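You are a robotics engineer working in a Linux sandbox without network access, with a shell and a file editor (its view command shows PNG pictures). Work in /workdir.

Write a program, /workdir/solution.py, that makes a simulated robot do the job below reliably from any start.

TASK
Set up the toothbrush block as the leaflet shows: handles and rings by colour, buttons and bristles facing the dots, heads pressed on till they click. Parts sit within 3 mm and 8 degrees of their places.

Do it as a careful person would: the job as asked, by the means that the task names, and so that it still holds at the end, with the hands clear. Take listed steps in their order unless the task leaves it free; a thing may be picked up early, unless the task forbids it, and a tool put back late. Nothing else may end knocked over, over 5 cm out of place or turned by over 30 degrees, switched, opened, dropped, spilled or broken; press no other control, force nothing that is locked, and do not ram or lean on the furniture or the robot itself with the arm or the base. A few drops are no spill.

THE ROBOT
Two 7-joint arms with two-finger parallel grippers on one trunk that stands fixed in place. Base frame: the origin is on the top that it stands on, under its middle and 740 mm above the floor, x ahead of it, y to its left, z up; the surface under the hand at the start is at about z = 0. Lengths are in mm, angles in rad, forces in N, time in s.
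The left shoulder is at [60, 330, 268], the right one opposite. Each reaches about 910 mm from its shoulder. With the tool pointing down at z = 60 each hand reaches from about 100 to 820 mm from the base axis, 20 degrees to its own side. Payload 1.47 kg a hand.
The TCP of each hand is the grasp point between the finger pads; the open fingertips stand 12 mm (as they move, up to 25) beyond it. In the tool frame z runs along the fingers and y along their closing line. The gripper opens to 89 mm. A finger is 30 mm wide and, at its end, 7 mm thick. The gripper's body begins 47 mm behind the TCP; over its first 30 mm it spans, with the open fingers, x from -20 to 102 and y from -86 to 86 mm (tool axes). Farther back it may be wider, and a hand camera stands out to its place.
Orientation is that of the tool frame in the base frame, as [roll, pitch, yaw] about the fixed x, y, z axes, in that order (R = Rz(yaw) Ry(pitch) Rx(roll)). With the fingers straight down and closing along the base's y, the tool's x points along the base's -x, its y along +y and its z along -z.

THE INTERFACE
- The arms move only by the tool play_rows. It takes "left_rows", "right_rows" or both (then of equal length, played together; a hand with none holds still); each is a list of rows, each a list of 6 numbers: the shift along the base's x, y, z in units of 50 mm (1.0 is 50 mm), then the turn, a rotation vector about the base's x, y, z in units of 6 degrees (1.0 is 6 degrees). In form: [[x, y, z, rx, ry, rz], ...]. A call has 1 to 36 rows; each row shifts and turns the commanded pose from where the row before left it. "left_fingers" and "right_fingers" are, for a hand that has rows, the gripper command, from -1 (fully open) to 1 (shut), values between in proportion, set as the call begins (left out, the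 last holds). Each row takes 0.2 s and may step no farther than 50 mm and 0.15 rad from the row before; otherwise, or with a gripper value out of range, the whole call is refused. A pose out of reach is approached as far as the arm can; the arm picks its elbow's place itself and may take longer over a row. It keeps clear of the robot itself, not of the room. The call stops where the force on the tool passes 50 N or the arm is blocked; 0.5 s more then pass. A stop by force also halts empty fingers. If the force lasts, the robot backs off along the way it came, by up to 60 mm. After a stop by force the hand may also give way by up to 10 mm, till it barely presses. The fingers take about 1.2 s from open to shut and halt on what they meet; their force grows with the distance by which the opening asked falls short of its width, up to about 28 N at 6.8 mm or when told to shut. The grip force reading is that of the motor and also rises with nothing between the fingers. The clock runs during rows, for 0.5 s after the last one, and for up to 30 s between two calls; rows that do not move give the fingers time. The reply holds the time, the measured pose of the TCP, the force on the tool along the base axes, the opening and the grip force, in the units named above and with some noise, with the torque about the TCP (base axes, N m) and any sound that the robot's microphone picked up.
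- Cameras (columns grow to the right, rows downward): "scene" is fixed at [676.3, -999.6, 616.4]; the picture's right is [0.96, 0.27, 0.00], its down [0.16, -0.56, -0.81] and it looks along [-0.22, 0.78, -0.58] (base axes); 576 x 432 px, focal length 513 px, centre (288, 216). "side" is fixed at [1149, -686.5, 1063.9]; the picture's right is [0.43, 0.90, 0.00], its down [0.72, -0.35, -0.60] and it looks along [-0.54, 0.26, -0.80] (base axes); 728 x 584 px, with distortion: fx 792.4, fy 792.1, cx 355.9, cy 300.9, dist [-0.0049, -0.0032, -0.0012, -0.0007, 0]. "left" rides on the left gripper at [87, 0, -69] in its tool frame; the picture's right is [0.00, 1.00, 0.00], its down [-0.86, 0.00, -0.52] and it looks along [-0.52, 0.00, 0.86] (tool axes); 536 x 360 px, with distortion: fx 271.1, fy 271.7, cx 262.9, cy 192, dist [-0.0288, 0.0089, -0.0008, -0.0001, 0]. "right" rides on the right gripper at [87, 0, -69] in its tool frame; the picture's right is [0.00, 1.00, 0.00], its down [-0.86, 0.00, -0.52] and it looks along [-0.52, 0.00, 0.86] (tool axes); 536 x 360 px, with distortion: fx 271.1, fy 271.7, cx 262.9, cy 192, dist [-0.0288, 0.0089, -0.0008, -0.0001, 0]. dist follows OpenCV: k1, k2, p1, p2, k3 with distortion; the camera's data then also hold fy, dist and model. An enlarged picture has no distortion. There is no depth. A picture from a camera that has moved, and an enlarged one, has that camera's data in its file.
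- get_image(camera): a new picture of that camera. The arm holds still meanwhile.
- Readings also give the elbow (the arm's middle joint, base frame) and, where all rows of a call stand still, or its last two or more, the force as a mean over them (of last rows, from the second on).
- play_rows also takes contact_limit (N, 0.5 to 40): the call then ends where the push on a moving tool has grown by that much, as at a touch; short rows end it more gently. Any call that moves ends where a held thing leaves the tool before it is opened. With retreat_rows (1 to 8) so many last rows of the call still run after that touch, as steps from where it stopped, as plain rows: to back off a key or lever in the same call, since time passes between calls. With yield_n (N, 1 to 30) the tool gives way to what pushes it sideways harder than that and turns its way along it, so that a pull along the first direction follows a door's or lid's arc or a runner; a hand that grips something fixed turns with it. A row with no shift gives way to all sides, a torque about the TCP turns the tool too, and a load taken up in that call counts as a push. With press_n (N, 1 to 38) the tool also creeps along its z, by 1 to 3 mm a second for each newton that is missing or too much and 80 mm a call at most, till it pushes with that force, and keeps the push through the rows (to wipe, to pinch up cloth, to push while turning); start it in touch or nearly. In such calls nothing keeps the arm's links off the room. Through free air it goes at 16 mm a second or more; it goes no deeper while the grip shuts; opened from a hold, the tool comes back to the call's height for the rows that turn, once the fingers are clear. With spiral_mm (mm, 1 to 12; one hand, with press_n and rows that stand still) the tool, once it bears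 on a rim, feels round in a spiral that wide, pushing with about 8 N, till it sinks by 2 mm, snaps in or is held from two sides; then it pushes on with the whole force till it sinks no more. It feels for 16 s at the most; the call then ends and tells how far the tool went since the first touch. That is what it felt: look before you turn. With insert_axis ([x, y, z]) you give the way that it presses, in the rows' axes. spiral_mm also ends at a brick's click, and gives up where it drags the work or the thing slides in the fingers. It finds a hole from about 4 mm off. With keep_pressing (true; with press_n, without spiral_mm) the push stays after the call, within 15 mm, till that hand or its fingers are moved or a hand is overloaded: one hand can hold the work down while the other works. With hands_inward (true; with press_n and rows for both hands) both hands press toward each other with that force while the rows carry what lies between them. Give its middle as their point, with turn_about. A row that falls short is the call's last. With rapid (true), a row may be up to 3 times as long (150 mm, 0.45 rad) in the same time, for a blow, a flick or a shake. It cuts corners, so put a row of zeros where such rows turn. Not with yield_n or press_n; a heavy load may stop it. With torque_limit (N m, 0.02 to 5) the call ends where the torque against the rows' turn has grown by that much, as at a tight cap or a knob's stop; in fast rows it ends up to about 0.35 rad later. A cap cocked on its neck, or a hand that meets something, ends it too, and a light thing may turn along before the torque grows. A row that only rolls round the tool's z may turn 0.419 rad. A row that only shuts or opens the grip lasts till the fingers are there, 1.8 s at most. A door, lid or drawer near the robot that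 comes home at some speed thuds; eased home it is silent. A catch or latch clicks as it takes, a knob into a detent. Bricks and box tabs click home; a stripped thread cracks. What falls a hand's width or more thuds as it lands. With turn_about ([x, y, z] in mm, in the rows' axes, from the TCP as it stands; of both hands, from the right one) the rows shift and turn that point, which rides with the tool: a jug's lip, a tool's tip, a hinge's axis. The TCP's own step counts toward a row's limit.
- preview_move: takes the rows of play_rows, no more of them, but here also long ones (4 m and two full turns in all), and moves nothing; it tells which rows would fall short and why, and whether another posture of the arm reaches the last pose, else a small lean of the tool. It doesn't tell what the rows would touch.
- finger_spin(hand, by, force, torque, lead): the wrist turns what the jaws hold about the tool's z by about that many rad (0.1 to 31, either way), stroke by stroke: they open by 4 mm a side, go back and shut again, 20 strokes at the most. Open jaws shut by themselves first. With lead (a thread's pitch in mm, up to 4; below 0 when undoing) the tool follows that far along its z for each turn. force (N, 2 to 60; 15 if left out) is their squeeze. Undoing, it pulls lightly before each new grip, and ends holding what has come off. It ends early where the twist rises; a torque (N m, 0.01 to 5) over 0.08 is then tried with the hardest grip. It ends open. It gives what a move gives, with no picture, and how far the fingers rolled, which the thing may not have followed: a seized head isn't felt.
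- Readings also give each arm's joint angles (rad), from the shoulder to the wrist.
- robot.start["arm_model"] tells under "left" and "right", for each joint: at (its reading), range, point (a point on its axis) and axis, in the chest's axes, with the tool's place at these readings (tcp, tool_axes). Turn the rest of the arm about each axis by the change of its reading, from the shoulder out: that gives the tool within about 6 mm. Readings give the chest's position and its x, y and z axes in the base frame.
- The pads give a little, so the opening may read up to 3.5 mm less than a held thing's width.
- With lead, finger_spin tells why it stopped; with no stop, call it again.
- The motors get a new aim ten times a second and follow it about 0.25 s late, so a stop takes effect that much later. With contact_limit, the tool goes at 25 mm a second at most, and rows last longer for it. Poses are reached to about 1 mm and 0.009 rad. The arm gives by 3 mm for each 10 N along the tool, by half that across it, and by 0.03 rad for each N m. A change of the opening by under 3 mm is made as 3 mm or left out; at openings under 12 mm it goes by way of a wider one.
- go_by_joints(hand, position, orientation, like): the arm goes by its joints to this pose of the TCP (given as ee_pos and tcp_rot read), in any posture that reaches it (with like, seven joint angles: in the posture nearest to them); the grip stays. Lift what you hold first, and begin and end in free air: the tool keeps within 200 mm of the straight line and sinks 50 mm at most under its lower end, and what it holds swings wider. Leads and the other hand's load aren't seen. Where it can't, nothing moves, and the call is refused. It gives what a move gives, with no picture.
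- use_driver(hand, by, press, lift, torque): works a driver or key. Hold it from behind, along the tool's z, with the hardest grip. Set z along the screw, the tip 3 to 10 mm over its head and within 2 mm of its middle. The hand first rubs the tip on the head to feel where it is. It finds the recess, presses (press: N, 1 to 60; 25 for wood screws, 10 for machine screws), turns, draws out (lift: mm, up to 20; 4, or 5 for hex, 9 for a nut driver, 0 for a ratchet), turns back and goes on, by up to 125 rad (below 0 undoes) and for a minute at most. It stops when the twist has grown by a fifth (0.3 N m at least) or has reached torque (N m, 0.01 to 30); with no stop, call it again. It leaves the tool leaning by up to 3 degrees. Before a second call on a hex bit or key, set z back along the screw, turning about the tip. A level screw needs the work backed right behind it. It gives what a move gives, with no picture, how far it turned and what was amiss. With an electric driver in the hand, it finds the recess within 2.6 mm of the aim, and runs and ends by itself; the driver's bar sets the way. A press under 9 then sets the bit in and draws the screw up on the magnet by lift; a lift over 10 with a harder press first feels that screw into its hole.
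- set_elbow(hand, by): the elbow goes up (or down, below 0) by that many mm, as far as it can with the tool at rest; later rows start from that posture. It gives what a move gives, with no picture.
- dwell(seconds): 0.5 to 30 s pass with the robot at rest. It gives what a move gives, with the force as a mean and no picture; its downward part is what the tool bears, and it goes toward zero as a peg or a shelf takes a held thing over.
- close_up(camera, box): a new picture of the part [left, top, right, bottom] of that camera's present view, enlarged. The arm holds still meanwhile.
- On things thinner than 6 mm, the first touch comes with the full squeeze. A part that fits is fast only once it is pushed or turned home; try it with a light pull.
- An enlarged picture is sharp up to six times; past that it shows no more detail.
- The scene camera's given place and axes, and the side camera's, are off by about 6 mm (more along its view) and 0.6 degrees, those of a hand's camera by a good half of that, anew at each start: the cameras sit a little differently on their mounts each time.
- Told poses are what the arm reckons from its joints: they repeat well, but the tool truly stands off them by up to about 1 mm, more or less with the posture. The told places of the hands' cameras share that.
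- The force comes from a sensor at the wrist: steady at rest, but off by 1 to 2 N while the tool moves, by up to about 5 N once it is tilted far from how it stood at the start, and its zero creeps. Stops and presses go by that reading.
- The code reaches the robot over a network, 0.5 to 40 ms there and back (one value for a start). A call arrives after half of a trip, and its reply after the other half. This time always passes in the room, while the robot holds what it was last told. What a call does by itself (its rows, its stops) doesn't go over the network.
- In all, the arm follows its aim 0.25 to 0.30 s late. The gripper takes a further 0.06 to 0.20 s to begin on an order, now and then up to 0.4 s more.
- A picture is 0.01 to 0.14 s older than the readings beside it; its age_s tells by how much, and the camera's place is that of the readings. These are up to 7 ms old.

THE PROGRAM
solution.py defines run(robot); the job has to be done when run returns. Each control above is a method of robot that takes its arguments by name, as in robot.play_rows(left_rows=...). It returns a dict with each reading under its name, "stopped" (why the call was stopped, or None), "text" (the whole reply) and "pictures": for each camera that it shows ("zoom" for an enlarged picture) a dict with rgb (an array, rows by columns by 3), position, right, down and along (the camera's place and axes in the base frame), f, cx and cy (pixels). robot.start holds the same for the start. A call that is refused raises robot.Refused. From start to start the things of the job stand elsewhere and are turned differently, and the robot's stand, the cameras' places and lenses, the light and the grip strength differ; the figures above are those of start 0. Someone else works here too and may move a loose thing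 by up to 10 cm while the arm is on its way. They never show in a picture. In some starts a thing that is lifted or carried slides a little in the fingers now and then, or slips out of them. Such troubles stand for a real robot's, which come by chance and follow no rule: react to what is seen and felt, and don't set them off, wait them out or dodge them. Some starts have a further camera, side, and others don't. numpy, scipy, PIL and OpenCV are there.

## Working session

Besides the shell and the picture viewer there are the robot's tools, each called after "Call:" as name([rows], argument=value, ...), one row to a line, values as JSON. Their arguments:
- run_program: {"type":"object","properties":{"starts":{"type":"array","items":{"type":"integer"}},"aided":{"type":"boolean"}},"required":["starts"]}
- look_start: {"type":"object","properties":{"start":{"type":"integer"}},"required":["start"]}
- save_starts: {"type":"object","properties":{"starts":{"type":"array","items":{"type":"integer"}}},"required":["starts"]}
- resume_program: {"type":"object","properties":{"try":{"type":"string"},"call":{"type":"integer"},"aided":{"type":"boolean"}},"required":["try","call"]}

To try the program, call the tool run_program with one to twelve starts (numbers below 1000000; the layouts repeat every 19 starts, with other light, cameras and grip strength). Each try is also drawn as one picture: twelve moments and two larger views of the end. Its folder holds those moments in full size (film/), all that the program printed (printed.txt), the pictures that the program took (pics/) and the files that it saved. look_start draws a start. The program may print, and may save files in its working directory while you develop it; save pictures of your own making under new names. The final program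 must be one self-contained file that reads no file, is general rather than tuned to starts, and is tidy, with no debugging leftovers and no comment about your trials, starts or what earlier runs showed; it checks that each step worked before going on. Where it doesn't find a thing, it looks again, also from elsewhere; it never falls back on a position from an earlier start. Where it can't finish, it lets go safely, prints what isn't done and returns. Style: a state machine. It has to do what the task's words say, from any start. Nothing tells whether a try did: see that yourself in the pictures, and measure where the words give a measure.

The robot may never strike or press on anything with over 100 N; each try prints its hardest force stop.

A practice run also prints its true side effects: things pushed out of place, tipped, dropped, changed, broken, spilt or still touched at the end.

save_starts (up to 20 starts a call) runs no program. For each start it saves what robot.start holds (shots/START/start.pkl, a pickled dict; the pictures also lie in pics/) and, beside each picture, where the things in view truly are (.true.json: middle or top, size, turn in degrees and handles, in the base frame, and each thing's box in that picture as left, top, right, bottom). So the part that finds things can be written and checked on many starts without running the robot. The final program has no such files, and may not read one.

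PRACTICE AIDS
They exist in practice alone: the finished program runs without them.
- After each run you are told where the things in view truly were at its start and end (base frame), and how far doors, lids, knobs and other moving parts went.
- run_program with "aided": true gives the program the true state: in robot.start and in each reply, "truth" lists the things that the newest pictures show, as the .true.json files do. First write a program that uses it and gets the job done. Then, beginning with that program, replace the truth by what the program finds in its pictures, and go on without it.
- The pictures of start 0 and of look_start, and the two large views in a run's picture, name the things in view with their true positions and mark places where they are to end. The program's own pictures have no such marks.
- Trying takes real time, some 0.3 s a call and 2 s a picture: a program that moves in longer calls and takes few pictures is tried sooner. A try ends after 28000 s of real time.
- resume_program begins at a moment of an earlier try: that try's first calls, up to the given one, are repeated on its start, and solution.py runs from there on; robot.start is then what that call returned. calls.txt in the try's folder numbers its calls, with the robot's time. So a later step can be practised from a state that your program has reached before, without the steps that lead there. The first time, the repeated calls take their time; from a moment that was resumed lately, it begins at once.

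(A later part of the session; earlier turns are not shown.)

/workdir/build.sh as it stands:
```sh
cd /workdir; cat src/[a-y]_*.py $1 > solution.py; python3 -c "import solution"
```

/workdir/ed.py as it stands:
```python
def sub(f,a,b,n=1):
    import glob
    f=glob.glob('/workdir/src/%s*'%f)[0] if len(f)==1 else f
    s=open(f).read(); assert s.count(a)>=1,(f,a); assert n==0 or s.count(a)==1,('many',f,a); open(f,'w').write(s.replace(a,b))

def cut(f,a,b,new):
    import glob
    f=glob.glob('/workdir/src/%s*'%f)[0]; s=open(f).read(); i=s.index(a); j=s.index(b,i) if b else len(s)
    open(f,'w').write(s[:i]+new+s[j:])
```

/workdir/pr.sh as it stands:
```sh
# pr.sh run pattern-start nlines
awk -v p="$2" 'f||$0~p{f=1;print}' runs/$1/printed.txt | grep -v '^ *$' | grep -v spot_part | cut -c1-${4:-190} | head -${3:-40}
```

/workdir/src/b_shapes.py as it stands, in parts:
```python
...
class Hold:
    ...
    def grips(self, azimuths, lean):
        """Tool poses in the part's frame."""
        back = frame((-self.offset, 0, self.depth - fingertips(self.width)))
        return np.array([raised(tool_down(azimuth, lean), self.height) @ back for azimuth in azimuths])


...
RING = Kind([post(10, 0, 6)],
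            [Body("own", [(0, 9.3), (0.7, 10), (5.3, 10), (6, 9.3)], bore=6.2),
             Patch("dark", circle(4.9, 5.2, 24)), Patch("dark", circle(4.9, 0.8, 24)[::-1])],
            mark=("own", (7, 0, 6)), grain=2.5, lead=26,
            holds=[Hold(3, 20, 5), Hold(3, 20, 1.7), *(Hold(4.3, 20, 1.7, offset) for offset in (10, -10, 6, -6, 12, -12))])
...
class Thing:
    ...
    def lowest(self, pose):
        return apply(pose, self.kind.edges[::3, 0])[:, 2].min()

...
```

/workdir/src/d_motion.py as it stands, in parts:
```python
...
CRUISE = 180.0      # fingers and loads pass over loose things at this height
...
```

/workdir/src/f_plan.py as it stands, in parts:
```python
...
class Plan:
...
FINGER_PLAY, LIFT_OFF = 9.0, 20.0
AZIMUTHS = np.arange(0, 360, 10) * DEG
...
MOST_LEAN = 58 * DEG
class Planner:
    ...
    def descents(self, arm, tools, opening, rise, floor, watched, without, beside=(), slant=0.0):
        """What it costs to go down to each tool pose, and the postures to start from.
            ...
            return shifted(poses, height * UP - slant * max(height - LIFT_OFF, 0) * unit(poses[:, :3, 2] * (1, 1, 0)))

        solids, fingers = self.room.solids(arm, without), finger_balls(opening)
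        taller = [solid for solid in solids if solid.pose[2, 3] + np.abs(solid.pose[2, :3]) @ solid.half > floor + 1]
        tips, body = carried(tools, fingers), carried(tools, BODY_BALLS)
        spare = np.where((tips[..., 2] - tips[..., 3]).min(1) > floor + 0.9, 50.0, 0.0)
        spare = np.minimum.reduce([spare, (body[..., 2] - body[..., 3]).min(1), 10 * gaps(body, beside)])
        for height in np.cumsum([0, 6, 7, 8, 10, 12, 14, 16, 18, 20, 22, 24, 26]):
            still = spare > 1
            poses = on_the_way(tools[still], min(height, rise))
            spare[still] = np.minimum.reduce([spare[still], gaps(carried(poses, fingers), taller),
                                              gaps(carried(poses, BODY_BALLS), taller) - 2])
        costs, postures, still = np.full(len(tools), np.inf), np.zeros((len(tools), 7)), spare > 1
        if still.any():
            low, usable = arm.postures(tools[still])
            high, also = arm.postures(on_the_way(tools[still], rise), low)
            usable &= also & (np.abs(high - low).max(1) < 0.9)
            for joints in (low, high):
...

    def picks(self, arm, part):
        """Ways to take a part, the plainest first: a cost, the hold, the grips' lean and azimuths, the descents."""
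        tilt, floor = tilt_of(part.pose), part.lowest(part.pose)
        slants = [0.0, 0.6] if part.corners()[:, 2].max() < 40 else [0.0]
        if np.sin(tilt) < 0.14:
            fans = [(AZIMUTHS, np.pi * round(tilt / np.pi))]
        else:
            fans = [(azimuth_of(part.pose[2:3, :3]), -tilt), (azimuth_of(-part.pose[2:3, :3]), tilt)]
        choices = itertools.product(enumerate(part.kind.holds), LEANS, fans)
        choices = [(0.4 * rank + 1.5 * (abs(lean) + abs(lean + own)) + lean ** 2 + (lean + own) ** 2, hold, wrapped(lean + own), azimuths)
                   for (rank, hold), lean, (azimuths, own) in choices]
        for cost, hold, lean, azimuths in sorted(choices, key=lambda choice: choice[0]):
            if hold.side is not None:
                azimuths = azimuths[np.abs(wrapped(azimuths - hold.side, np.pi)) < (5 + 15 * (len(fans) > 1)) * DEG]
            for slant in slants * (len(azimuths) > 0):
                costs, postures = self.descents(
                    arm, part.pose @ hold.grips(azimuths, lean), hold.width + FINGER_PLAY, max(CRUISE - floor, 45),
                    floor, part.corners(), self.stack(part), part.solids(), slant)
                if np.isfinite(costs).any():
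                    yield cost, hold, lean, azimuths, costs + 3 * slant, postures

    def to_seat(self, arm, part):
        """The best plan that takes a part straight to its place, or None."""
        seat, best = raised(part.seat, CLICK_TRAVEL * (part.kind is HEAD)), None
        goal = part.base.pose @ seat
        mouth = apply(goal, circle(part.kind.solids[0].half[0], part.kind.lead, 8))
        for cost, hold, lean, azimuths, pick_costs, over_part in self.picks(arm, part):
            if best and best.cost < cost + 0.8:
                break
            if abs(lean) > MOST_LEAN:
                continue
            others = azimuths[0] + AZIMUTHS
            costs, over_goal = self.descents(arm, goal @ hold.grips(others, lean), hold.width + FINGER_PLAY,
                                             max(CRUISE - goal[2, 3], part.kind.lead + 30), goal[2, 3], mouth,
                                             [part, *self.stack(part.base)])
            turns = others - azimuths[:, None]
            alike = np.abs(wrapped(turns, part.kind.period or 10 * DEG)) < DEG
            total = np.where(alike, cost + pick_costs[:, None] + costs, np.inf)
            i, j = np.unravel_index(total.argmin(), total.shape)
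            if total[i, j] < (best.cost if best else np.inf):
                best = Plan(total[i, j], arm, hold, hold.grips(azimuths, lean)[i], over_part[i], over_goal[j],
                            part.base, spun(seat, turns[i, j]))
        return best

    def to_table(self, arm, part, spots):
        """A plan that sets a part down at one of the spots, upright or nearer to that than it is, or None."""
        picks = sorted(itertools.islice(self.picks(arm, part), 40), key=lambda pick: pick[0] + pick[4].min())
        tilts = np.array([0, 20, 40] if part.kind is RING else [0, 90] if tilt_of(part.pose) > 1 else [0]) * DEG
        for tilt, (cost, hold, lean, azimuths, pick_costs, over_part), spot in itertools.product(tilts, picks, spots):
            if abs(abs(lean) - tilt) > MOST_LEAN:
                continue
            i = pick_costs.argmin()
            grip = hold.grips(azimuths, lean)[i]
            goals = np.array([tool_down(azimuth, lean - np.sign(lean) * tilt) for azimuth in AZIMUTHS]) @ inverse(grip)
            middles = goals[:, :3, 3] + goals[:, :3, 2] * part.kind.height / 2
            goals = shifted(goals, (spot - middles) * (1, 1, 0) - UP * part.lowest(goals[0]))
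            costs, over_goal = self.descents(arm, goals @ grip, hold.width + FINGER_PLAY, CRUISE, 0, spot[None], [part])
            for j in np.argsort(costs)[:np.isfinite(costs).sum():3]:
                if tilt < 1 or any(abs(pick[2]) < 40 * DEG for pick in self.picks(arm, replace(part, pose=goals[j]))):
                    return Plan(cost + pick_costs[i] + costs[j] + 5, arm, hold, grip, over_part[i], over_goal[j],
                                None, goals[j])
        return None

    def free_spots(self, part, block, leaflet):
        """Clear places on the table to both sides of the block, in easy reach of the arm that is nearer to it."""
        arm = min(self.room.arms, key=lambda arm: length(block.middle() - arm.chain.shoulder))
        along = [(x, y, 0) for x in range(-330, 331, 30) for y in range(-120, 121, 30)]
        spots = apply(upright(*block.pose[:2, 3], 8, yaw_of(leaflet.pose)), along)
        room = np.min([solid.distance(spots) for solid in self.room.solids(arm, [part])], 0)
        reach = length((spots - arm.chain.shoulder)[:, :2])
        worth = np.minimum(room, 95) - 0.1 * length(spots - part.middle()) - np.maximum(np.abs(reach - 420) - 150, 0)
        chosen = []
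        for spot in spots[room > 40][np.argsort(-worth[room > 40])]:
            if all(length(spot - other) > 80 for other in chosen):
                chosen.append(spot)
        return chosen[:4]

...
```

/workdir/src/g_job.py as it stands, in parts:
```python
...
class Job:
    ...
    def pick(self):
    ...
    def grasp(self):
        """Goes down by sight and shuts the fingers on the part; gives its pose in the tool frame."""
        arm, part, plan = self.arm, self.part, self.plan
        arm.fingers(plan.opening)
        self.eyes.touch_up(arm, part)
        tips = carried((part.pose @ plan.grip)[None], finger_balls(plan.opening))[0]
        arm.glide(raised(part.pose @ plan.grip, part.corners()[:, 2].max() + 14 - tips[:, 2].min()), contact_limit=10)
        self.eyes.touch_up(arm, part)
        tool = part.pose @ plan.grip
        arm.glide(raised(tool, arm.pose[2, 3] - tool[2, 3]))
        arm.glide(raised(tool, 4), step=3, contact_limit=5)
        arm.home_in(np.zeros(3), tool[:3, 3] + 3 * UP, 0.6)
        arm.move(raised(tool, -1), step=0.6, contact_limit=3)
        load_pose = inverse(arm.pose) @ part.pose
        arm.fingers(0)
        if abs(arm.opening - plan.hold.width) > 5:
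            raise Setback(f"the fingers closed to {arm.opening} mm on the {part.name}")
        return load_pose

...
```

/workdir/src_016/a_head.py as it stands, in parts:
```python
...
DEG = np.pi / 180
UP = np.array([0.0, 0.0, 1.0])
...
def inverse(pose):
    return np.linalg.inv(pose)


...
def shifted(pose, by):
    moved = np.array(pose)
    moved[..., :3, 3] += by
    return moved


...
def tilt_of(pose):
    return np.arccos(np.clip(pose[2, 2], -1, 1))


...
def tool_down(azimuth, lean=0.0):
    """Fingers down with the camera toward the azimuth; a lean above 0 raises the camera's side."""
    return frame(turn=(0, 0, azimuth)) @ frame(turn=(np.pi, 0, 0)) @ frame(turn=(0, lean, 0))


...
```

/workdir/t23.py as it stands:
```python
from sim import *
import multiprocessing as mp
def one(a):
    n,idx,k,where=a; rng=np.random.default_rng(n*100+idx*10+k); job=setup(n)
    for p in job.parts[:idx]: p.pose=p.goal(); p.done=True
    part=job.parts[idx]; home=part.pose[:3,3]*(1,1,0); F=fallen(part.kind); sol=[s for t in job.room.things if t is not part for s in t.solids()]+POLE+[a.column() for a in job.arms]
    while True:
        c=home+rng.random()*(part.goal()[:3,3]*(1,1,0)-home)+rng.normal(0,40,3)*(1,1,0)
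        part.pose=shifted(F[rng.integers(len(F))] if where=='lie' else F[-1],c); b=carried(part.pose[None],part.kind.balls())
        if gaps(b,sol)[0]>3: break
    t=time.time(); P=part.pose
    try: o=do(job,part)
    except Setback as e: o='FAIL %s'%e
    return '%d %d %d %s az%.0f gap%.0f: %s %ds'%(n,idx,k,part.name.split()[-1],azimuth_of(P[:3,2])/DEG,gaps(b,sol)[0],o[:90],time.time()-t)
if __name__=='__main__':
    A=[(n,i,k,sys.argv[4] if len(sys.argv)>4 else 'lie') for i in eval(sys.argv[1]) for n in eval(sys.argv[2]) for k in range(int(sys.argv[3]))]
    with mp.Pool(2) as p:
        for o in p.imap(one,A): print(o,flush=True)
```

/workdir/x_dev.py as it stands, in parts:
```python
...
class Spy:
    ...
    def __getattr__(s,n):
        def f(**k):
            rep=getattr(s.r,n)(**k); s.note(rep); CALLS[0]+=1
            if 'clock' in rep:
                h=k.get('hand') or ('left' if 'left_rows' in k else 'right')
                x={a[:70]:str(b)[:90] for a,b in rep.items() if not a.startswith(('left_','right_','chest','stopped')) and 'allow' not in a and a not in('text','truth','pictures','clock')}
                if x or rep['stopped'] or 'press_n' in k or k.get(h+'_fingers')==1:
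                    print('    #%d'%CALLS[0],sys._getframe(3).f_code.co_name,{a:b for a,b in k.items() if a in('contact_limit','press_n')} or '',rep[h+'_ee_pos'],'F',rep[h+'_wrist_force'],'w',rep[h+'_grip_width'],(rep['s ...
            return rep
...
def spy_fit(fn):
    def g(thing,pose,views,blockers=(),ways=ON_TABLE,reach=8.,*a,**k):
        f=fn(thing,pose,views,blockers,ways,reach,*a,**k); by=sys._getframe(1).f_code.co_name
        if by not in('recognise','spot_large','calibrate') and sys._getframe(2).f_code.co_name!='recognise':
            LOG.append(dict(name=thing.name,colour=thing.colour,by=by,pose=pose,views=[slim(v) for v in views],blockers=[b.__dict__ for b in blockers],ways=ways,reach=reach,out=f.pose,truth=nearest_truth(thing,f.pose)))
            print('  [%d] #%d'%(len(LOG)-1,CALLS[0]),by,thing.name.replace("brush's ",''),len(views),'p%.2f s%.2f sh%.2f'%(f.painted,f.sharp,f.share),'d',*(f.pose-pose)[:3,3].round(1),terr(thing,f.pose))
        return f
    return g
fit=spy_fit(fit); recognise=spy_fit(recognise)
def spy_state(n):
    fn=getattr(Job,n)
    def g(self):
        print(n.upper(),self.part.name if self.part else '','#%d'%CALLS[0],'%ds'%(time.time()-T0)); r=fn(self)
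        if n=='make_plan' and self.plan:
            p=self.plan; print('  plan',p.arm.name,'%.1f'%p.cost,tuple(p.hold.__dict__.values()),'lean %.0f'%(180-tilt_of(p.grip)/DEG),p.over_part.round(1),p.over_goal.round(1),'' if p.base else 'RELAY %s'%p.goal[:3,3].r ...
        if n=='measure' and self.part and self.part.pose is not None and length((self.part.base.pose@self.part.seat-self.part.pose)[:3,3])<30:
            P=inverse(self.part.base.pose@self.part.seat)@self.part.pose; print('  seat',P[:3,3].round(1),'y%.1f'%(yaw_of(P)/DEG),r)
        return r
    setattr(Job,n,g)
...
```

```bash
cd /workdir && python3 - <<'E'
from ed import *
sub('f','def picks(self, arm, part):','def picks(self, arm, part, most_lean=np.pi):')
sub('f','for slant in slants * (len(azimuths) > 0):','for slant in slants if len(azimuths) and abs(lean) <= most_lean else ():')
sub('f','''over_part in self.picks(arm, part):
            if best and best.cost < cost + 0.8:
                break
            if abs(lean) > MOST_LEAN:
                continue
''','''over_part in self.picks(arm, part, MOST_LEAN):
            if best and best.cost < cost + 0.8:
                break
''')
sub('f','''            still = spare > 1
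            poses = on_the_way''','''            if not (still := spare > 1).any():
                break
            poses = on_the_way''')
cut('f','    def to_table(','    def free_spots','''    def to_table(self, arm, part, spots):
        """A plan that sets a part down at one of the spots, upright or so that it can be righted, or None."""
        picks = sorted(itertools.islice(self.picks(arm, part), 40), key=lambda pick: pick[0] + pick[4].min())
        tilts = np.array([0, 20, 40] if part.kind is RING else [0, 90] if tilt_of(part.pose) > 1 else [0]) * DEG
        useless = set()
        for tilt, (cost, hold, lean, azimuths, pick_costs, over_part), spot in itertools.product(tilts, picks, spots):
            if abs(abs(lean) - tilt) > MOST_LEAN:
                continue
            i = pick_costs.argmin()
            grip = hold.grips(azimuths, lean)[i]
            goals = np.array([tool_down(azimuth, lean - np.sign(lean) * tilt) for azimuth in AZIMUTHS]) @ inverse(grip)
            middles = goals[:, :3, 3] + goals[:, :3, 2] * part.kind.height / 2
            goals = shifted(goals, (spot - middles) * (1, 1, 0) - UP * part.lowest(goals[0]))
            costs, over_goal = self.descents(arm, goals @ grip, hold.width + FINGER_PLAY, CRUISE, 0, spot[None], [part])
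            for j in np.argsort(costs)[:np.isfinite(costs).sum()]:
                if (lie := (*spot, j // 3, lean > 0)) in useless:
                    continue
                if tilt < 1 or any(self.picks(arm, replace(part, pose=goals[j]), 40 * DEG)):
                    return Plan(cost + pick_costs[i] + costs[j] + 5, arm, hold, grip, over_part[i], over_goal[j],
                                None, goals[j])
                useless.add(lie)
        return None

''')
E
OMP_NUM_THREADS=1 timeout 575 python3 t23.py "[4,0,6,8,9]" "[0,9,5]" 3
```

```text
0 4 0 head az-70 gap6: FAIL there is no way to take the teal brush's head 2s
0 4 1 head az-20 gap34: R0/78/10.2>R2/35/7.7 15s
0 4 2 head az-110 gap8: FAIL there is no way to take the teal brush's head 1s
9 4 0 head az102 gap9: L3/90/13.3>R1/55/10.1>L2/35/12.6>L0/0/0.9 36s
9 4 1 head az127 gap7: FAIL there is no way to take the teal brush's head 2s
9 4 2 head az-176 gap10: L3/78/13.0>L2/35/12.7>L0/0/0.9 44s
5 4 0 head az94 gap28: R2/35/14.7>R0/0/0.9 16s
5 4 1 head az-110 gap12: R2/35/15.7>R0/0/0.9 8s
5 4 2 head az102 gap12: R0/78/10.2>R2/35/12.7>R0/0/0.9 27s
0 0 0 handle az-6 gap36: R0/78/10.9>R2/55/11.2>R0/0/0.9 23s
0 0 1 handle az75 gap10: L3/102/16.9>R2/55/11.3>R0/0/0.9 17s
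0 0 2 handle az-128 gap11: FAIL there is no way to take the teal handle 1s
9 0 0 handle az-118 gap8: L2/55/11.0>L0/0/0.9 13s
9 0 1 handle az120 gap19: L1/78/15.0>L2/55/10.3>L0/0/0.8 17s
9 0 2 handle az44 gap11: L2/55/10.4>L0/0/0.8 11s
5 0 0 handle az110 gap11: R2/55/12.6>R0/12/1.6 15s
5 0 1 handle az49 gap15: FAIL there is no way to take the teal handle 2s
5 0 2 handle az55 gap7: FAIL there is no way to take the teal handle 5s
0 6 0 cover az-98 gap28: R2/55/7.1 9s
0 6 1 cover az-33 gap7: FAIL there is no way to take the teal brush's cover 1s
0 6 2 cover az-98 gap12: FAIL there is no way to take the teal brush's cover 1s
9 6 0 cover az147 gap50: R2/55/6.0 10s
9 6 1 cover az115 gap48: R1/55/4.9 9s
9 6 2 cover az49 gap25: L0/102/12.3>L1/55/5.0 13s
5 6 0 cover az-65 gap9: R1/55/7.6 5s
5 6 1 cover az164 gap43: R0/102/12.0>R2/35/8.7 20s
5 6 2 cover az-82 gap50: R1/55/5.7 6s
0 8 0 tube az123 gap29: R2/55/8.1 8s
0 8 1 tube az-93 gap5: L2/78/11.8>L2/55/6.9 19s
0 8 2 tube az-63 gap5: L2/78/12.8>L2/55/6.9 19s
9 8 0 tube az57 gap11: L3/55/8.3 11s
9 8 1 tube az-39 gap50: L3/55/8.5 9s
9 8 2 tube az-129 gap35: L3/55/7.5 6s
5 8 0 tube az-129 gap50: R3/78/11.3>R3/35/11.1 18s
5 8 1 tube az129 gap50: R2/55/7.2 8s
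5 8 2 tube az147 gap36: R2/55/7.2 4s
0 9 0 beaker az104 gap39: R2/78/11.0>R0/55/5.5 21s
0 9 1 beaker az97 gap48: R0/78/10.3>R0/55/4.8 13s
0 9 2 beaker az144 gap50: R0/78/10.1>R0/55/4.8 15s
9 9 0 beaker az-32 gap50: L0/55/5.5 8s
9 9 1 beaker az-5 gap50: L1/55/6.8 5s
9 9 2 beaker az165 gap22: L0/45/5.4 10s
5 9 0 beaker az29 gap25: R0/78/11.7>R0/45/5.7 21s
5 9 1 beaker az-107 gap28: R0/35/5.3 10s
5 9 2 beaker az172 gap39: R0/45/5.0 12s
```

```bash
cd /workdir && sh build.sh x_dev.py
```

```text
(no output)
```

Call:
run_program(starts=[9,14,15,1,3,7], aided=true)

```text
start 9: the program ran to its end; ended at 916 s after 528 calls; force stops 0; side effects: none; picture: runs/017_start9/film.png
truly, at the start (base frame, mm): toothbrush block middle [375.0, 230.0, 15.0], turned 54.0 degrees; teal toothbrush handle middle [529.0, 337.0, 79.0], turned -73.0 degrees; teal marker ring middle [100.0, 176.0, 3.0], turned 20.0 degrees; brush cover middle [248.0, 39.0, 18.0], turned 9.0 degrees; pink toothbrush handle middle [587.0, 290.0, 79.0], turned -180.0 degrees; pink marker ring middle [175.0, -58.0, 3.0], turned 104.0 degrees; brush cover middle [34.0, 141.0, 18.0], turned 110.0 degrees; rinsing beaker middle [243.0, -134.0, 43.0], turned -6.0 degrees; mint toothpaste tube middle [687.0, 354.0, 65.0], turned 71.0 degrees; brush head middle [180.0, 96.0, 44.0], turned -165.0 degrees; brush head middle [144.0, 60.0, 44.0], turned -100.0 degrees; leaflet middle [629.0, 35.0, 133.0], turned -141.0 degrees
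truly, at the end (base frame, mm): toothbrush block middle [375.0, 230.0, 15.0], turned 54.0 degrees; teal toothbrush handle middle [316.0, 152.0, 86.0], turned 54.0 degrees; teal marker ring middle [316.0, 152.0, 142.0], turned 115.0 degrees; brush cover middle [317.0, 151.0, 198.0], turned 82.0 degrees; pink toothbrush handle middle [354.0, 201.0, 86.0], turned 55.0 degrees; pink marker ring middle [355.0, 201.0, 142.0], turned 169.0 degrees; brush cover middle [353.0, 202.0, 198.0], turned -63.0 degrees; rinsing beaker middle [428.0, 301.0, 50.0], turned 114.0 degrees; mint toothpaste tube middle [387.0, 248.0, 72.0], turned -126.0 degrees; brush head middle [355.0, 201.0, 179.0], turned 55.0 degrees; brush head middle [317.0, 151.0, 179.0], turned 53.0 degrees; leaflet middle [629.0, 35.0, 133.0], turned -141.0 degrees

start 14: the program ran to its end; ended at 1959 s after 827 calls; force stops 0; side effects: none; picture: runs/017_start14/film.png
truly, at the start (base frame, mm): toothbrush block middle [322.0, -157.0, 15.0], turned -164.0 degrees; teal toothbrush handle middle [275.0, -23.0, 79.0], turned -44.0 degrees; teal marker ring middle [415.0, -467.0, 3.0], turned 106.0 degrees; brush cover middle [523.0, -550.0, 18.0], turned 69.0 degrees; pink toothbrush handle middle [159.0, -4.0, 79.0], turned -45.0 degrees; pink marker ring middle [559.0, -502.0, 13.0], turned -48.0 degrees; brush cover middle [483.0, -249.0, 18.0], turned -171.0 degrees; rinsing beaker middle [548.0, -319.0, 43.0], turned 64.0 degrees; mint toothpaste tube middle [63.0, -219.0, 65.0], turned -154.0 degrees; brush head middle [470.0, -385.0, 44.0], turned -75.0 degrees; brush head middle [506.0, -421.0, 44.0], turned -10.0 degrees; leaflet middle [621.0, -31.0, 133.0],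 turned -41.0 degrees
truly, at the end (base frame, mm): toothbrush block middle [322.0, -157.0, 15.0], turned -164.0 degrees; teal toothbrush handle middle [416.0, -131.0, 86.0], turned -164.0 degrees; teal marker ring middle [416.0, -131.0, 142.0], turned 151.0 degrees; brush cover middle [523.0, -550.0, 18.0], turned 69.0 degrees; pink toothbrush handle middle [356.0, -147.0, 86.0], turned -164.0 degrees; pink marker ring middle [356.0, -147.0, 142.0], turned -53.0 degrees; brush cover middle [483.0, -249.0, 18.0], turned -171.0 degrees; rinsing beaker middle [548.0, -319.0, 43.0], turned 64.0 degrees; mint toothpaste tube middle [63.0, -219.0, 65.0], turned -154.0 degrees; brush head middle [311.0, -101.0, 7.0], turned -81.0 degrees; brush head middle [416.0, -130.0, 179.0], turned -164.0 degrees; leaflet middle [621.0, -31.0, 133.0], turned -41.0 degrees

start 15: the program ran to its end; ended at 1276 s after 788 calls; force stops 0; side effects: none; picture: runs/017_start15/film.png
truly, at the start (base frame, mm): toothbrush block middle [412.0, 294.0, 15.0], turned 125.0 degrees; teal toothbrush handle middle [430.0, 418.0, 79.0], turned -101.0 degrees; teal marker ring middle [88.0, 25.0, 13.0], turned -137.0 degrees; brush cover middle [208.0, 302.0, 18.0], turned -57.0 degrees; pink toothbrush handle middle [440.0, 489.0, 79.0], turned -163.0 degrees; pink marker ring middle [27.0, 109.0, 3.0], turned 75.0 degrees; brush cover middle [149.0, -57.0, 18.0], turned 103.0 degrees; rinsing beaker middle [189.0, -122.0, 43.0], turned 38.0 degrees; mint toothpaste tube middle [611.0, 323.0, 65.0], turned 116.0 degrees; brush head middle [180.0, 96.0, 44.0], turned -165.0 degrees; brush head middle [144.0, 60.0, 44.0], turned -100.0 degrees; leaflet middle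 [574.0, 18.0, 133.0], turned -122.0 degrees
truly, at the end (base frame, mm): toothbrush block middle [412.0, 294.0, 15.0], turned 125.0 degrees; teal toothbrush handle middle [469.0, 214.0, 86.0], turned 125.0 degrees; teal marker ring middle [469.0, 213.0, 142.0], turned -172.0 degrees; brush cover middle [208.0, 302.0, 18.0], turned -57.0 degrees; pink toothbrush handle middle [433.0, 264.0, 86.0], turned 127.0 degrees; pink marker ring middle [432.0, 265.0, 142.0], turned 101.0 degrees; brush cover middle [149.0, -57.0, 18.0], turned 103.0 degrees; rinsing beaker middle [189.0, -122.0, 43.0], turned 38.0 degrees; mint toothpaste tube middle [611.0, 323.0, 65.0], turned 116.0 degrees; brush head middle [549.0, 260.0, 8.0], turned 124.0 degrees; brush head middle [470.0, 214.0, 179.0], turned 122.0 degrees; leaflet middle [574.0, 18.0, 133.0], turned -122.0 degrees

start 1: the program ran to its end; ended at 2460 s after 1063 calls; force stops 0; side effects: none; picture: runs/017_start1/film.png
truly, at the start (base frame, mm): toothbrush block middle [262.0, 82.0, 15.0], turned -129.0 degrees; teal toothbrush handle middle [165.0, 242.0, 79.0], turned -33.0 degrees; teal marker ring middle [83.0, -179.0, 3.0], turned -155.0 degrees; brush cover middle [390.0, -181.0, 18.0], turned -14.0 degrees; pink toothbrush handle middle [308.0, 378.0, 79.0], turned -91.0 degrees; pink marker ring middle [143.0, -188.0, 3.0], turned 36.0 degrees; brush cover middle [243.0, -425.0, 18.0], turned -105.0 degrees; rinsing beaker middle [310.0, -330.0, 43.0], turned -100.0 degrees; mint toothpaste tube middle [259.0, 316.0, 65.0], turned 90.0 degrees; brush head middle [209.0, -155.0, 44.0], turned -120.0 degrees; brush head middle [209.0, -206.0, 44.0], turned -55.0 degrees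; leaflet middle [558.0, 59.0, 133.0], turned -92.0 degrees
truly, at the end (base frame, mm): toothbrush block middle [262.0, 82.0, 15.0], turned -129.0 degrees; teal toothbrush handle middle [324.0, 159.0, 86.0], turned -133.0 degrees; teal marker ring middle [324.0, 158.0, 142.0], turned 66.0 degrees; brush cover middle [324.0, 159.0, 198.0], turned -14.0 degrees; pink toothbrush handle middle [285.0, 110.0, 86.0], turned -132.0 degrees; pink marker ring middle [286.0, 110.0, 142.0], turned -24.0 degrees; brush cover middle [285.0, 110.0, 198.0], turned 6.0 degrees; rinsing beaker middle [207.0, 14.0, 50.0], turned 91.0 degrees; mint toothpaste tube middle [248.0, 65.0, 72.0], turned 52.0 degrees; brush head middle [285.0, 110.0, 179.0], turned -135.0 degrees; brush head middle [323.0, 159.0, 179.0], turned -130.0 degrees; leaflet middle [558.0, 59.0, 133.0], turned -92.0 degrees

start 3: the program ran to its end; ended at 1027 s after 577 calls; force stops 0; side effects: none; picture: runs/017_start3/film.png
truly, at the start (base frame, mm): toothbrush block middle [319.0, 182.0, 15.0], turned -112.0 degrees; teal toothbrush handle middle [193.0, 241.0, 79.0], turned -64.0 degrees; teal marker ring middle [90.0, -165.0, 3.0], turned -118.0 degrees; brush cover middle [435.0, -113.0, 18.0], turned -118.0 degrees; pink toothbrush handle middle [227.0, 396.0, 79.0], turned -112.0 degrees; pink marker ring middle [100.0, -214.0, 3.0], turned 7.0 degrees; brush cover middle [321.0, -311.0, 18.0], turned 176.0 degrees; rinsing beaker middle [157.0, 43.0, 43.0], turned 35.0 degrees; mint toothpaste tube middle [241.0, 455.0, 65.0], turned -104.0 degrees; brush head middle [209.0, -55.0, 44.0], turned -120.0 degrees; brush head middle [209.0, -106.0, 44.0], turned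 -55.0 degrees; leaflet middle [554.0, 268.0, 133.0], turned -88.0 degrees
truly, at the end (base frame, mm): toothbrush block middle [319.0, 182.0, 15.0], turned -112.0 degrees; teal toothbrush handle middle [357.0, 273.0, 86.0], turned -112.0 degrees; teal marker ring middle [357.0, 273.0, 142.0], turned 167.0 degrees; brush cover middle [357.0, 273.0, 199.0], turned -43.0 degrees; pink toothbrush handle middle [333.0, 215.0, 86.0], turned -113.0 degrees; pink marker ring middle [333.0, 216.0, 142.0], turned -87.0 degrees; brush cover middle [333.0, 215.0, 198.0], turned -116.0 degrees; rinsing beaker middle [284.0, 100.0, 50.0], turned -17.0 degrees; mint toothpaste tube middle [310.0, 162.0, 72.0], turned 68.0 degrees; brush head middle [332.0, 216.0, 179.0], turned -111.0 degrees; brush head middle [356.0, 273.0, 179.0], turned -111.0 degrees; leaflet middle [554.0, 268.0, 133.0], turned -88.0 degrees

start 7: the program ran to its end; ended at 1111 s after 659 calls; force stops 0; side effects: none; picture: runs/017_start7/film.png
truly, at the start (base frame, mm): toothbrush block middle [306.0, 354.0, 15.0], turned 163.0 degrees; teal toothbrush handle middle [458.0, 477.0, 79.0], turned -99.0 degrees; teal marker ring middle [110.0, 61.0, 13.0], turned -131.0 degrees; brush cover middle [20.0, 189.0, 18.0], turned -1.0 degrees; pink toothbrush handle middle [500.0, 430.0, 79.0], turned -141.0 degrees; pink marker ring middle [42.0, 69.0, 9.0], turned -9.0 degrees; brush cover middle [314.0, -2.0, 18.0], turned 70.0 degrees; rinsing beaker middle [166.0, 241.0, 43.0], turned 147.0 degrees; mint toothpaste tube middle [360.0, 531.0, 65.0], turned 128.0 degrees; brush head middle [180.0, 167.0, 44.0], turned -165.0 degrees; brush head middle [144.0, 131.0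, 44.0], turned -100.0 degrees; leaflet middle [594.0, 185.0, 133.0], turned -144.0 degrees
truly, at the end (base frame, mm): toothbrush block middle [306.0, 354.0, 15.0], turned 163.0 degrees; teal toothbrush handle middle [400.0, 325.0, 86.0], turned 167.0 degrees; teal marker ring middle [400.0, 326.0, 142.0], turned -155.0 degrees; brush cover middle [20.0, 189.0, 18.0], turned -1.0 degrees; pink toothbrush handle middle [340.0, 344.0, 86.0], turned 162.0 degrees; pink marker ring middle [42.0, 69.0, 9.0], turned -9.0 degrees; brush cover middle [314.0, -2.0, 18.0], turned 70.0 degrees; rinsing beaker middle [166.0, 241.0, 43.0], turned 147.0 degrees; mint toothpaste tube middle [360.0, 531.0, 65.0], turned 128.0 degrees; brush head middle [180.0, 167.0, 44.0], turned -165.0 degrees; brush head middle [144.0, 131.0, 44.0], turned -100.0 degrees
```

```bash
cd /workdir; python3 dg.py '017_*'
```

```text
== runs/017_start1
| teha#68 L2.5/24 [ 0.5 -1. 0. ] y1.0  | piha#112 L0.9/0 [0.7 0.6 0. ] y-2.0  | teri#153 L4.5/24 [ 0.6 -0.3 -0.1] y128.7  | piri#194 R4.4/35 [-0. -0.2 -0.3] y131.3  | tehe#242 R3.2/12 [-0.1 -0. 7.6] y4.9 PRESS snap27 [-0.3 0.5 -0.2] y5.3 TURN | tehe#322 L0.8/0 [-0.7 0.5 -0.6] y1.9  | pihe#359 R2.8/0 [-0.1 -0.6 15.1] y-1.2 PLAN | pihe#402 L1.2/9 
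  !PICK: the pink head is not where it was expected
  !MEASURE: the pink head is not where it was expected
  !SURVEY: not found: pink head
 [-0.1 -0.7 15.6] y2.1 PLAN | pihe#780 L1.2/9 [-1.3 1. 9.5] y0.5 PRESS snap27 [-0.3 0.7 0.1] y-1.1  | teco#864 R0.8/0 [-0.8 0.9 1.2] y131.6  | pico#912 R1.5/12 [0.3 0.4 0.8] y-120.7  | tu#960 L2.3/12 [ 0.1 -1.5 0. ] y-179.3  | be#1002 R1.5/0 [-0.7 0.6 0. ] y-41.2  
  !The block is set up.
== runs/017_start14
| teha#55 R0.9/0 [-0.3 0.6 0. ] y-0.6  | piha#94 R0.9/0 [-0.6 -0.6 0. ] y-0.3  | teri#126 R1.2/0 [ 0.8 -0. 0.2] y164.5  | piri#166 R2.0/0 [ 0.2 -0.2 0.3] y163.8  | tehe#202 R2.2/0 [-0.3 0.5 7.1] y0.6 PRESS snap27 [0.7 5.6 1.6] y-0.4  | pihe#280 R2.2/0 
  !MEASURE: the pink head is not where it was expected
  !SURVEY: not found: pink head
 thud@ 
  !MEASURE: the pink head is not where it was expected
 | pihe#640 
  !PLAN: there is no way to take the pink head
 | pihe#669 
  !PLAN: there is no way to take the pink head
 | pihe#699 
  !PLAN: there is no way to take the pink head
 | pihe#730 
  !PLAN: there is no way to take the pink head
  !Not done: pink head, teal cover, pink cover, tube, beaker
== runs/017_start15
| teha#57 L0.9/0 [-0.2 -0.1 0. ] y0.0  | piha#98 L0.8/0 [ 0.4 -0.2 0. ] y1.7  | teri#142 L11.4/24 [ 0.5 -0.2 -0.3] y-125.0  | piri#182 L3.8/12 [ 0.7 -0.3 -0. ] y-100.1  | tehe#216 L2.4/0 [-0. 0.2 6.7] y-3.1 PRESS snap20 [-0.2 0.7 0.2] y-4.7  | pihe#283 L2.3/0 thud@ 
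  !MEASURE: the pink head is not where it was expected
 | pihe#365 
  !PLAN: there is no way to take the pink head
 | pihe#404 
  !PLAN: there is no way to take the pink head
 | pihe#446 
  !PLAN: there is no way to take the pink head
 | pihe#488 
  !PLAN: there is no way to take the pink head
 | pihe#530 
  !PLAN: there is no way to take the pink head
 | pihe#572 
  !PLAN: there is no way to take the pink head
  !Not done: pink head, teal cover, pink cover, tube, beaker
== runs/017_start3
| teha#77 L1.6/12 [ 0.2 -0.7 0. ] y0.5  | piha#119 L2.3/12 [ 0.3 -0.4 0. ] y0.3  | teri#160 L3.6/24 [0.8 0.2 0.2] y112.2  | piri#195 R4.3/35 [-0.3 -0.1 0.1] y20.5  | tehe#248 L2.2/0 [-0.7 0.5 6.9] y1.3 PRESS snap20 [-0. 0.2 0.4] y1.1  | pihe#315 L2.1/0 [ 0.4 1.1 12.1] y2.4 PRESS snap27 [0.2 1.1 0.4] y0.2  | teco#396 L0.8/0 [0.1 1. 0.8] y-168.5  | pico#436 R0.8/0 [ 0.4 -0.7 0.3] y-179.2  | tu#482 L2.2/12 [-0.2 -1.2 0. ] y0.5  | be#517 L0.9/0 [ 0.5 -0.9 0. ] y62.1  
  !The block is set up.
== runs/017_start7
| teha#38 L0.9/0 [-0.5 0.2 0. ] y3.1  | piha#69 L0.8/0 [0.4 0.2 0. ] y-0.5  | teri#110 L4.0/0 [-0.5 -0.8 0.7] y170.2  | piri#153 L14.9/9RELAY 
  !PICK: the left hand did not get to its goal (None)
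 | piri#199 L16.3/10RELAY 
  !PICK: the left hand did not get to its goal (None)
 | piri#242 L16.5/10RELAY 
  !PICK: the left hand did not get to its goal (None)
 | piri#288 L16.9/10RELAY 
  !PICK: the left hand did not get to its goal (None)
 | piri#330 L17.8/10RELAY 
  !PICK: the left hand did not get to its goal (None)
 | piri#376 L17.4/10RELAY 
  !PICK: the left hand did not get to its goal (None)
 | piri#419 L18.7/10RELAY 
  !PICK: the left hand did not get to its goal (None)
  !Not done: pink ring, teal head, pink head, teal cover, pink cover, tube, beaker
== runs/017_start9
| teha#45 L0.9/0 [-0.1 0.4 0. ] y-0.1  | piha#82 L0.9/0 [ 0.6 -1.3 0. ] y1.4  | teri#117 L3.4/24 [ 0.9 0.1 -0.1] y-55.2  | piri#149 L1.3/0 [0.8 0.1 0.1] y-56.1  | tehe#185 L2.3/0 [-1.1 1.1 10.2] y-4.7 PRESS snap27 [-0. 0.5 -0. ] y-2.2 TURN | tehe#245 L0.8/0 [-0.5 0.5 -0.1] y-1.6  | pihe#279 L2.2/0 [-0.4 2.1 7.5] y-0.1 PRESS snap27 [ 0.5 -0.1 0.2] y0.6  | teco#348 L0.8/0 [-1.2 -0.2 1.1] y19.8  | pico#390 L2.5/24 [-0.2 1.1 0.9] y133.1  | tu#432 L2.3/12 [0. 1.7 0. ] y179.9  | be#470 L0.9/0 [0.8 0.8 0. ] y69.4  
  !The block is set up.
```

```bash
cd /workdir && for s in 14 15 1 3; do echo == $s; sh pr.sh 017_start$s "^PLACE pink brush's head" 11 150 | sed 's/stopped in row//; s/contact_limit/cl/'; done; grep -h "place {'contact_limit': 9}" runs/017*/printed.txt | cut -c1-130
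```

```text
== 14
PLACE pink brush's head #292 719s
  [129] #296 <genexpr> pink head 2 p0.51 s0.36 sh0.91 d 0.3 -0.5 0.5 err 0.3 -0.0 -17.6 y2.7 t0.2/0
  [130] #296 <genexpr> pink head 2 p0.50 s0.46 sh0.96 d 0.2 -0.4 0.0 err 0.2 0.1 -15.1 y2.7 t0.2/0
  [131] #296 <genexpr> pink head 2 p0.46 s0.47 sh0.97 d 0.2 -0.4 -0.5 err 0.3 0.1 -12.6 y2.7 t0.2/0
  [132] #296 <genexpr> pink head 2 p0.43 s0.43 sh0.98 d 0.2 -0.5 0.0 err 0.3 -0.0 -9.1 y2.7 t0.2/0
  [133] #296 <genexpr> pink head 2 p0.45 s0.46 sh0.85 d 0.2 -0.6 0.1 err 0.4 -0.1 -6.0 y2.7 t0.2/0
  [134] #296 <genexpr> pink head 2 p0.44 s0.59 sh0.65 d 0.3 -0.8 1.3 err 0.5 -0.3 -1.8 y2.7 t0.3/0
  [135] #296 <genexpr> pink head 2 p0.46 s0.81 sh0.54 d 0.4 -0.9 0.3 err 0.5 -0.4 0.2 y2.7 t0.2/0
  [136] #296 <genexpr> pink head 2 p0.46 s0.73 sh0.52 d 0.6 -0.8 -1.9 err 0.5 -0.4 1.0 y2.7 t0.2/0
  [137] #296 <genexpr> pink head 2 p0.42 s0.56 sh0.33 d 0.4 -0.8 -0.5 err 0.5 -0.4 5.4 y2.7 t0.2/0
  [138] #296 see_load pink handle 2 p0.65 s0.71 sh0.42 d -0.5 -0.4 0.0 err 0.5 -0.1 -0.0 y-0.5 t0.0/0
== 15
PLACE pink brush's head #294 722s
  [133] #298 <genexpr> pink head 2 p0.34 s0.36 sh0.98 d -0.8 0.0 0.2 err -0.8 -1.0 -18.8 y0.5 t0.1/0
  [134] #298 <genexpr> pink head 2 p0.33 s0.37 sh0.85 d -0.4 0.0 -0.1 err -0.5 -1.0 -16.1 y0.5 t0.1/0
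  [135] #298 <genexpr> pink head 2 p0.31 s0.41 sh0.71 d 0.1 -0.0 0.1 err 0.0 -1.0 -12.9 y0.5 t0.2/0
  [136] #298 <genexpr> pink head 2 p0.30 s0.45 sh0.66 d 0.2 -0.0 -0.4 err 0.2 -1.0 -10.4 y0.5 t0.1/0
  [137] #298 <genexpr> pink head 2 p0.39 s0.51 sh0.51 d 0.6 -0.1 0.6 err 0.6 -1.0 -6.3 y0.5 t0.1/0
  [138] #298 <genexpr> pink head 2 p0.44 s0.66 sh0.46 d 0.4 -0.0 0.5 err 0.4 -1.0 -3.5 y0.5 t0.1/0
  [139] #298 <genexpr> pink head 2 p0.44 s0.86 sh0.33 d 0.4 -0.0 0.8 err 0.4 -1.0 -0.2 y0.5 t0.1/0
  [140] #298 <genexpr> pink head 2 p0.44 s0.86 sh0.33 d 0.4 -0.0 -2.1 err 0.4 -1.0 -0.1 y0.5 t0.2/0
  [141] #298 <genexpr> pink head 2 p0.45 s0.83 sh0.33 d 0.4 -0.1 -5.0 err 0.3 -1.0 0.0 y0.5 t0.2/0
  [142] #298 see_load pink handle 2 p0.78 s0.61 sh0.47 d 0.0 -0.1 0.0 err -0.7 -0.2 0.0 y-0.2 t0.0/0
== 1
PLACE pink brush's head #370 804s
  [139] #375 <genexpr> pink head 2 p0.46 s0.36 sh0.74 d 0.1 -0.0 0.2 err -0.7 0.5 -18.8 y0.1 t0.2/1
  [140] #375 <genexpr> pink head 2 p0.43 s0.37 sh0.73 d -0.1 0.0 0.3 err -1.0 0.6 -15.6 y0.1 t0.3/1
  [141] #375 <genexpr> pink head 2 p0.37 s0.34 sh0.73 d 0.0 -0.0 0.7 err -0.8 0.5 -12.2 y0.1 t0.2/1
  [142] #375 <genexpr> pink head 2 p0.40 s0.48 sh0.83 d 0.4 -0.1 0.6 err -0.5 0.4 -9.3 y0.1 t0.2/1
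  [143] #375 <genexpr> pink head 2 p0.39 s0.47 sh0.86 d 0.2 -0.1 -0.1 err -0.6 0.5 -7.0 y0.1 t0.2/1
  [144] #375 <genexpr> pink head 2 p0.42 s0.61 sh0.89 d 0.1 -0.0 0.6 err -0.8 0.5 -3.3 y0.1 t0.2/1
  [145] #375 <genexpr> pink head 2 p0.41 s0.73 sh0.81 d 0.2 -0.0 0.8 err -0.7 0.5 -0.2 y0.1 t0.2/1
  [146] #375 <genexpr> pink head 2 p0.49 s0.56 sh0.75 d 0.3 -0.1 -0.4 err -0.5 0.5 1.7 y0.1 t0.2/1
  [147] #375 <genexpr> pink head 2 p0.39 s0.48 sh0.57 d 0.2 -0.1 0.2 err -0.6 0.5 5.3 y0.1 t0.3/1
  [148] #375 see_load pink handle 2 p0.70 s0.74 sh0.46 d -0.3 -0.5 0.0 err 0.3 -0.7 0.0 y-0.9 t0.0/0
== 3
PLACE pink brush's head #330 779s
  [140] #334 <genexpr> pink head 2 p0.34 s0.48 sh0.87 d -0.1 -0.0 0.1 err 0.0 -0.1 -18.2 y-0.3 t0.2/0
  [141] #334 <genexpr> pink head 2 p0.33 s0.47 sh0.74 d -0.1 -0.0 0.1 err -0.0 -0.1 -15.3 y-0.3 t0.3/0
  [142] #334 <genexpr> pink head 2 p0.30 s0.50 sh0.68 d 0.1 0.0 -0.6 err 0.2 -0.0 -12.9 y-0.3 t0.2/0
  [143] #334 <genexpr> pink head 2 p0.28 s0.46 sh0.60 d -0.2 -0.0 -0.2 err -0.1 -0.1 -9.6 y-0.3 t0.3/0
  [144] #334 <genexpr> pink head 2 p0.26 s0.60 sh0.54 d -0.2 -0.0 -0.3 err -0.1 -0.1 -6.6 y-0.3 t0.3/0
  [145] #334 <genexpr> pink head 2 p0.40 s0.83 sh0.33 d -0.1 -0.0 2.9 err 0.0 -0.1 -0.4 y-0.3 t0.3/0
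  [146] #334 <genexpr> pink head 2 p0.40 s0.84 sh0.33 d -0.1 -0.0 0.0 err 0.0 -0.1 -0.3 y-0.3 t0.2/0
  [147] #334 <genexpr> pink head 2 p0.41 s0.83 sh0.33 d -0.1 -0.1 -2.9 err 0.0 -0.1 -0.2 y-0.3 t0.2/0
  [148] #334 <genexpr> pink head 2 p0.39 s0.67 sh0.34 d -0.1 -0.1 -1.8 err -0.0 -0.2 3.8 y-0.3 t0.2/0
  [149] #334 see_load pink handle 2 p0.79 s0.82 sh0.47 d 0.9 -0.8 0.0 err 0.8 0.5 0.0 y0.9 t0.0/0
    #385 place {'contact_limit': 9} [287.7, 120.1, 196.8] F [0.4, 0.0, 0.7] w 14.0 stopped in row 11 (right hand): TOUCH 
    #803 place {'contact_limit': 9} [286.5, 111.8, 184.3] F [0.4, 0.5, -0.7] w 14.8 stopped in row 10 (left hand): TOUCH 
    #323 place {'contact_limit': 9} [355.5, -146.6, 186.8] F [0.6, 0.7, 1.6] w 14.4 stopped in row 10 (right hand): TOUCH 
    #308 place {'contact_limit': 9} [432.0, 263.6, 185.8] F [-0.7, 0.5, 1.1] w 14.9 stopped in row 10 (left hand): TOUCH 
    #341 place {'contact_limit': 9} [333.1, 214.4, 186.4] F [0.0, 0.0, 1.3] w 14.8 stopped in row 10 (left hand): TOUCH 
    #207 place {'contact_limit': 9} [318.2, 152.0, 184.6] F [0.2, -0.3, -1.0] w 14.5 stopped in row 10 (left hand): TOUCH 
```

```bash
cd /workdir && python3 - <<'E'
from ed import *
sub('x_dev.py',"and sys._getframe(2).f_code.co_name!='recognise'","and sys._getframe(2).f_code.co_name not in('recognise','fit_held')")
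sub('x_dev.py',"def spy_state","""_held=fit_held
def fit_held(part,views,blockers,felt):
    def see_held(): return spy_fit(lambda *a:_held(part,views,blockers,felt))(part,part.pose,views,blockers,np.zeros((5,6)),2 if felt else 9)
    return (lambda:see_held())()
def spy_state""")
sub('x_dev.py',"or 'press_n' in k or","or 'press_n' in k or k.get('contact_limit') in(4,9) or")
sub('pr.sh',"grep -v spot_part","grep -v 'spot_part\\|genexpr' | sed \"s/stopped in row//; s/contact_limit/cl/; s/brush's //; s/(.* hand)://\"")
E
for s in 14 15 1 3; do echo == $s; sh pr.sh 017_start$s "^PLACE pink brush's head" 9 150 ; done; sed -n '320,326p' runs/017_start14/calls.txt | cut -c1-260
```

```text
== 14
PLACE pink head #292 719s
  [138] #296 see_load pink handle 2 p0.65 s0.71 sh0.42 d -0.5 -0.4 0.0 err 0.5 -0.1 -0.0 y-0.5 t0.0/0
  [148] #299 see_load pink handle 2 p0.70 s0.77 sh0.26 d -2.5 -1.4 0.0 err -2.0 -1.5 -0.0 y-0.5 t0.0/0
    #305 insert {'cl': 4} [353.9, -147.8, 193.7] F [0.4, 0.5, 0.4] w 14.4  8  TOUCH 
  [150] #308 see_load pink handle 2 p0.75 s0.81 sh0.24 d 0.3 -0.1 0.0 err -1.8 -1.6 -0.0 y-0.5 t0.0/0
    #313 insert {'cl': 4} [353.8, -147.9, 193.7] F [0.8, 0.5, 0.1] w 14.4  6  TOUCH 
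  [152] #316 see_load pink handle 2 p0.74 s0.81 sh0.24 d 0.1 0.1 0.0 err -1.6 -1.5 -0.0 y-0.5 t0.0/0
    #322 insert {'cl': 4} [354.7, -147.4, 187.6] F [0.5, 0.9, 0.5] w 14.4  12  TOUCH 
    #323 place {'cl': 9} [355.5, -146.6, 186.8] F [0.6, 0.7, 1.6] w 14.4  10  TOUCH 
== 15
PLACE pink head #294 722s
  [142] #298 see_load pink handle 2 p0.78 s0.61 sh0.47 d 0.0 -0.1 0.0 err -0.7 -0.2 0.0 y-0.2 t0.0/0
  [152] #301 see_load pink handle 2 p0.77 s0.79 sh0.37 d -0.3 0.2 0.0 err -1.0 0.1 0.0 y-0.2 t0.0/0
    #307 insert {'cl': 4} [432.5, 263.1, 186.7] F [-0.9, 0.5, -0.1] w 14.9  13  TOUCH 
    #308 place {'cl': 9} [432.0, 263.6, 185.8] F [-0.7, 0.5, 1.1] w 14.9  10  TOUCH 
    #312 let_go  [431.5, 263.4, 277.9] F [-0.6, 0.2, -0.5] w 88.8  {'heard': 'thud'}
MEASURE pink head #312 760s
  [153] #314 measure pink head 1 p0.59 s0.40 sh1.00 d 10.8 -11.5 0.4 err -30.9 33.7 14.4 y177.0 t8.6/0
  [154] #316 measure pink head 2 p0.41 s0.27 sh1.00 d 1.9 -8.3 10.0 err -28.2 26.2 24.6 y168.3 t6.8/0
== 1
PLACE pink head #370 804s
  [148] #375 see_load pink handle 2 p0.70 s0.74 sh0.46 d -0.3 -0.5 0.0 err 0.3 -0.7 0.0 y-0.9 t0.0/0
  [158] #378 see_load pink handle 2 p0.77 s0.62 sh0.35 d -0.2 0.1 0.0 err 0.1 -0.6 0.0 y-0.9 t0.0/0
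    #384 insert {'cl': 4} [287.9, 119.5, 198.5] F [0.1, 0.1, 1.2] w 14.0  15  TOUCH 
    #385 place {'cl': 9} [287.7, 120.1, 196.8] F [0.4, 0.0, 0.7] w 14.0  11  TOUCH 
MEASURE pink head #389 846s
  [159] #397 measure pink head 1 p0.60 s0.36 sh1.00 d -5.6 -5.4 0.0 err -2.3 -0.5 -2.4 y24.9 t0.4/9
  [160] #400 measure pink head 2 p0.42 s0.48 sh1.00 d 5.8 5.0 2.1 err 0.6 0.8 -0.7 y9.0 t8.0/9
  [161] #402 measure pink head 3 p0.61 s0.54 sh1.00 d -0.6 -0.2 0.3 err -0.5 0.4 -0.5 y-1.1 t9.0/9
== 3
PLACE pink head #330 779s
  [149] #334 see_load pink handle 2 p0.79 s0.82 sh0.47 d 0.9 -0.8 0.0 err 0.8 0.5 0.0 y0.9 t0.0/0
  [159] #337 see_load pink handle 2 p0.87 s0.73 sh0.32 d -0.2 -0.1 0.0 err 0.6 0.4 0.0 y0.9 t0.0/0
    #340 insert {'cl': 4} [333.1, 214.9, 187.5] F [0.3, 0.0, 0.7] w 14.8  14  TOUCH 
    #341 place {'cl': 9} [333.1, 214.4, 186.4] F [0.0, 0.0, 1.3] w 14.8  10  TOUCH 
MEASURE pink head #345 806s
  [160] #347 measure pink head 1 p0.70 s0.45 sh0.96 d -6.4 7.2 0.6 err -2.6 2.2 1.6 y3.2 t10.7/2
  [161] #351 measure pink head 2 p0.45 s0.83 sh1.00 d 6.2 -6.4 -2.1 err 0.5 0.0 -0.0 y1.3 t1.9/2
  seat [ 0.4  1.1 12.1] y2.4 State.PRESS
320 572.2 s play_rows
321 573.0 s play_rows
322 576.0 s play_rows
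323 578.6 s play_rows
324 579.8 s play_rows
325 581.8 s play_rows
326 583.1 s play_rows
```

```bash
cd /workdir && cat > solution.py <<'E'
import numpy as np
def run(robot):
    h='left'
    def go(dz,n=3,**k):
        r=robot.play_rows(**{h+'_rows':[[0,0,dz/50,0,0,0]]+[[0]*6]*n},**k)
        t=robot.get_image(camera=h).get('truth',[])
        print(dz,r[h+'_ee_pos'],r[h+'_wrist_force'],r[h+'_grip_width'],r.get('heard',''),[(x['centre'],x['tilt']) for x in t if x['name'].endswith(('head','handle')) and abs(x['centre'][0]-432)<15])
    for i in range(12): go(-1)
    for i in range(5): go(1)
E
```

```text
(no output)
```

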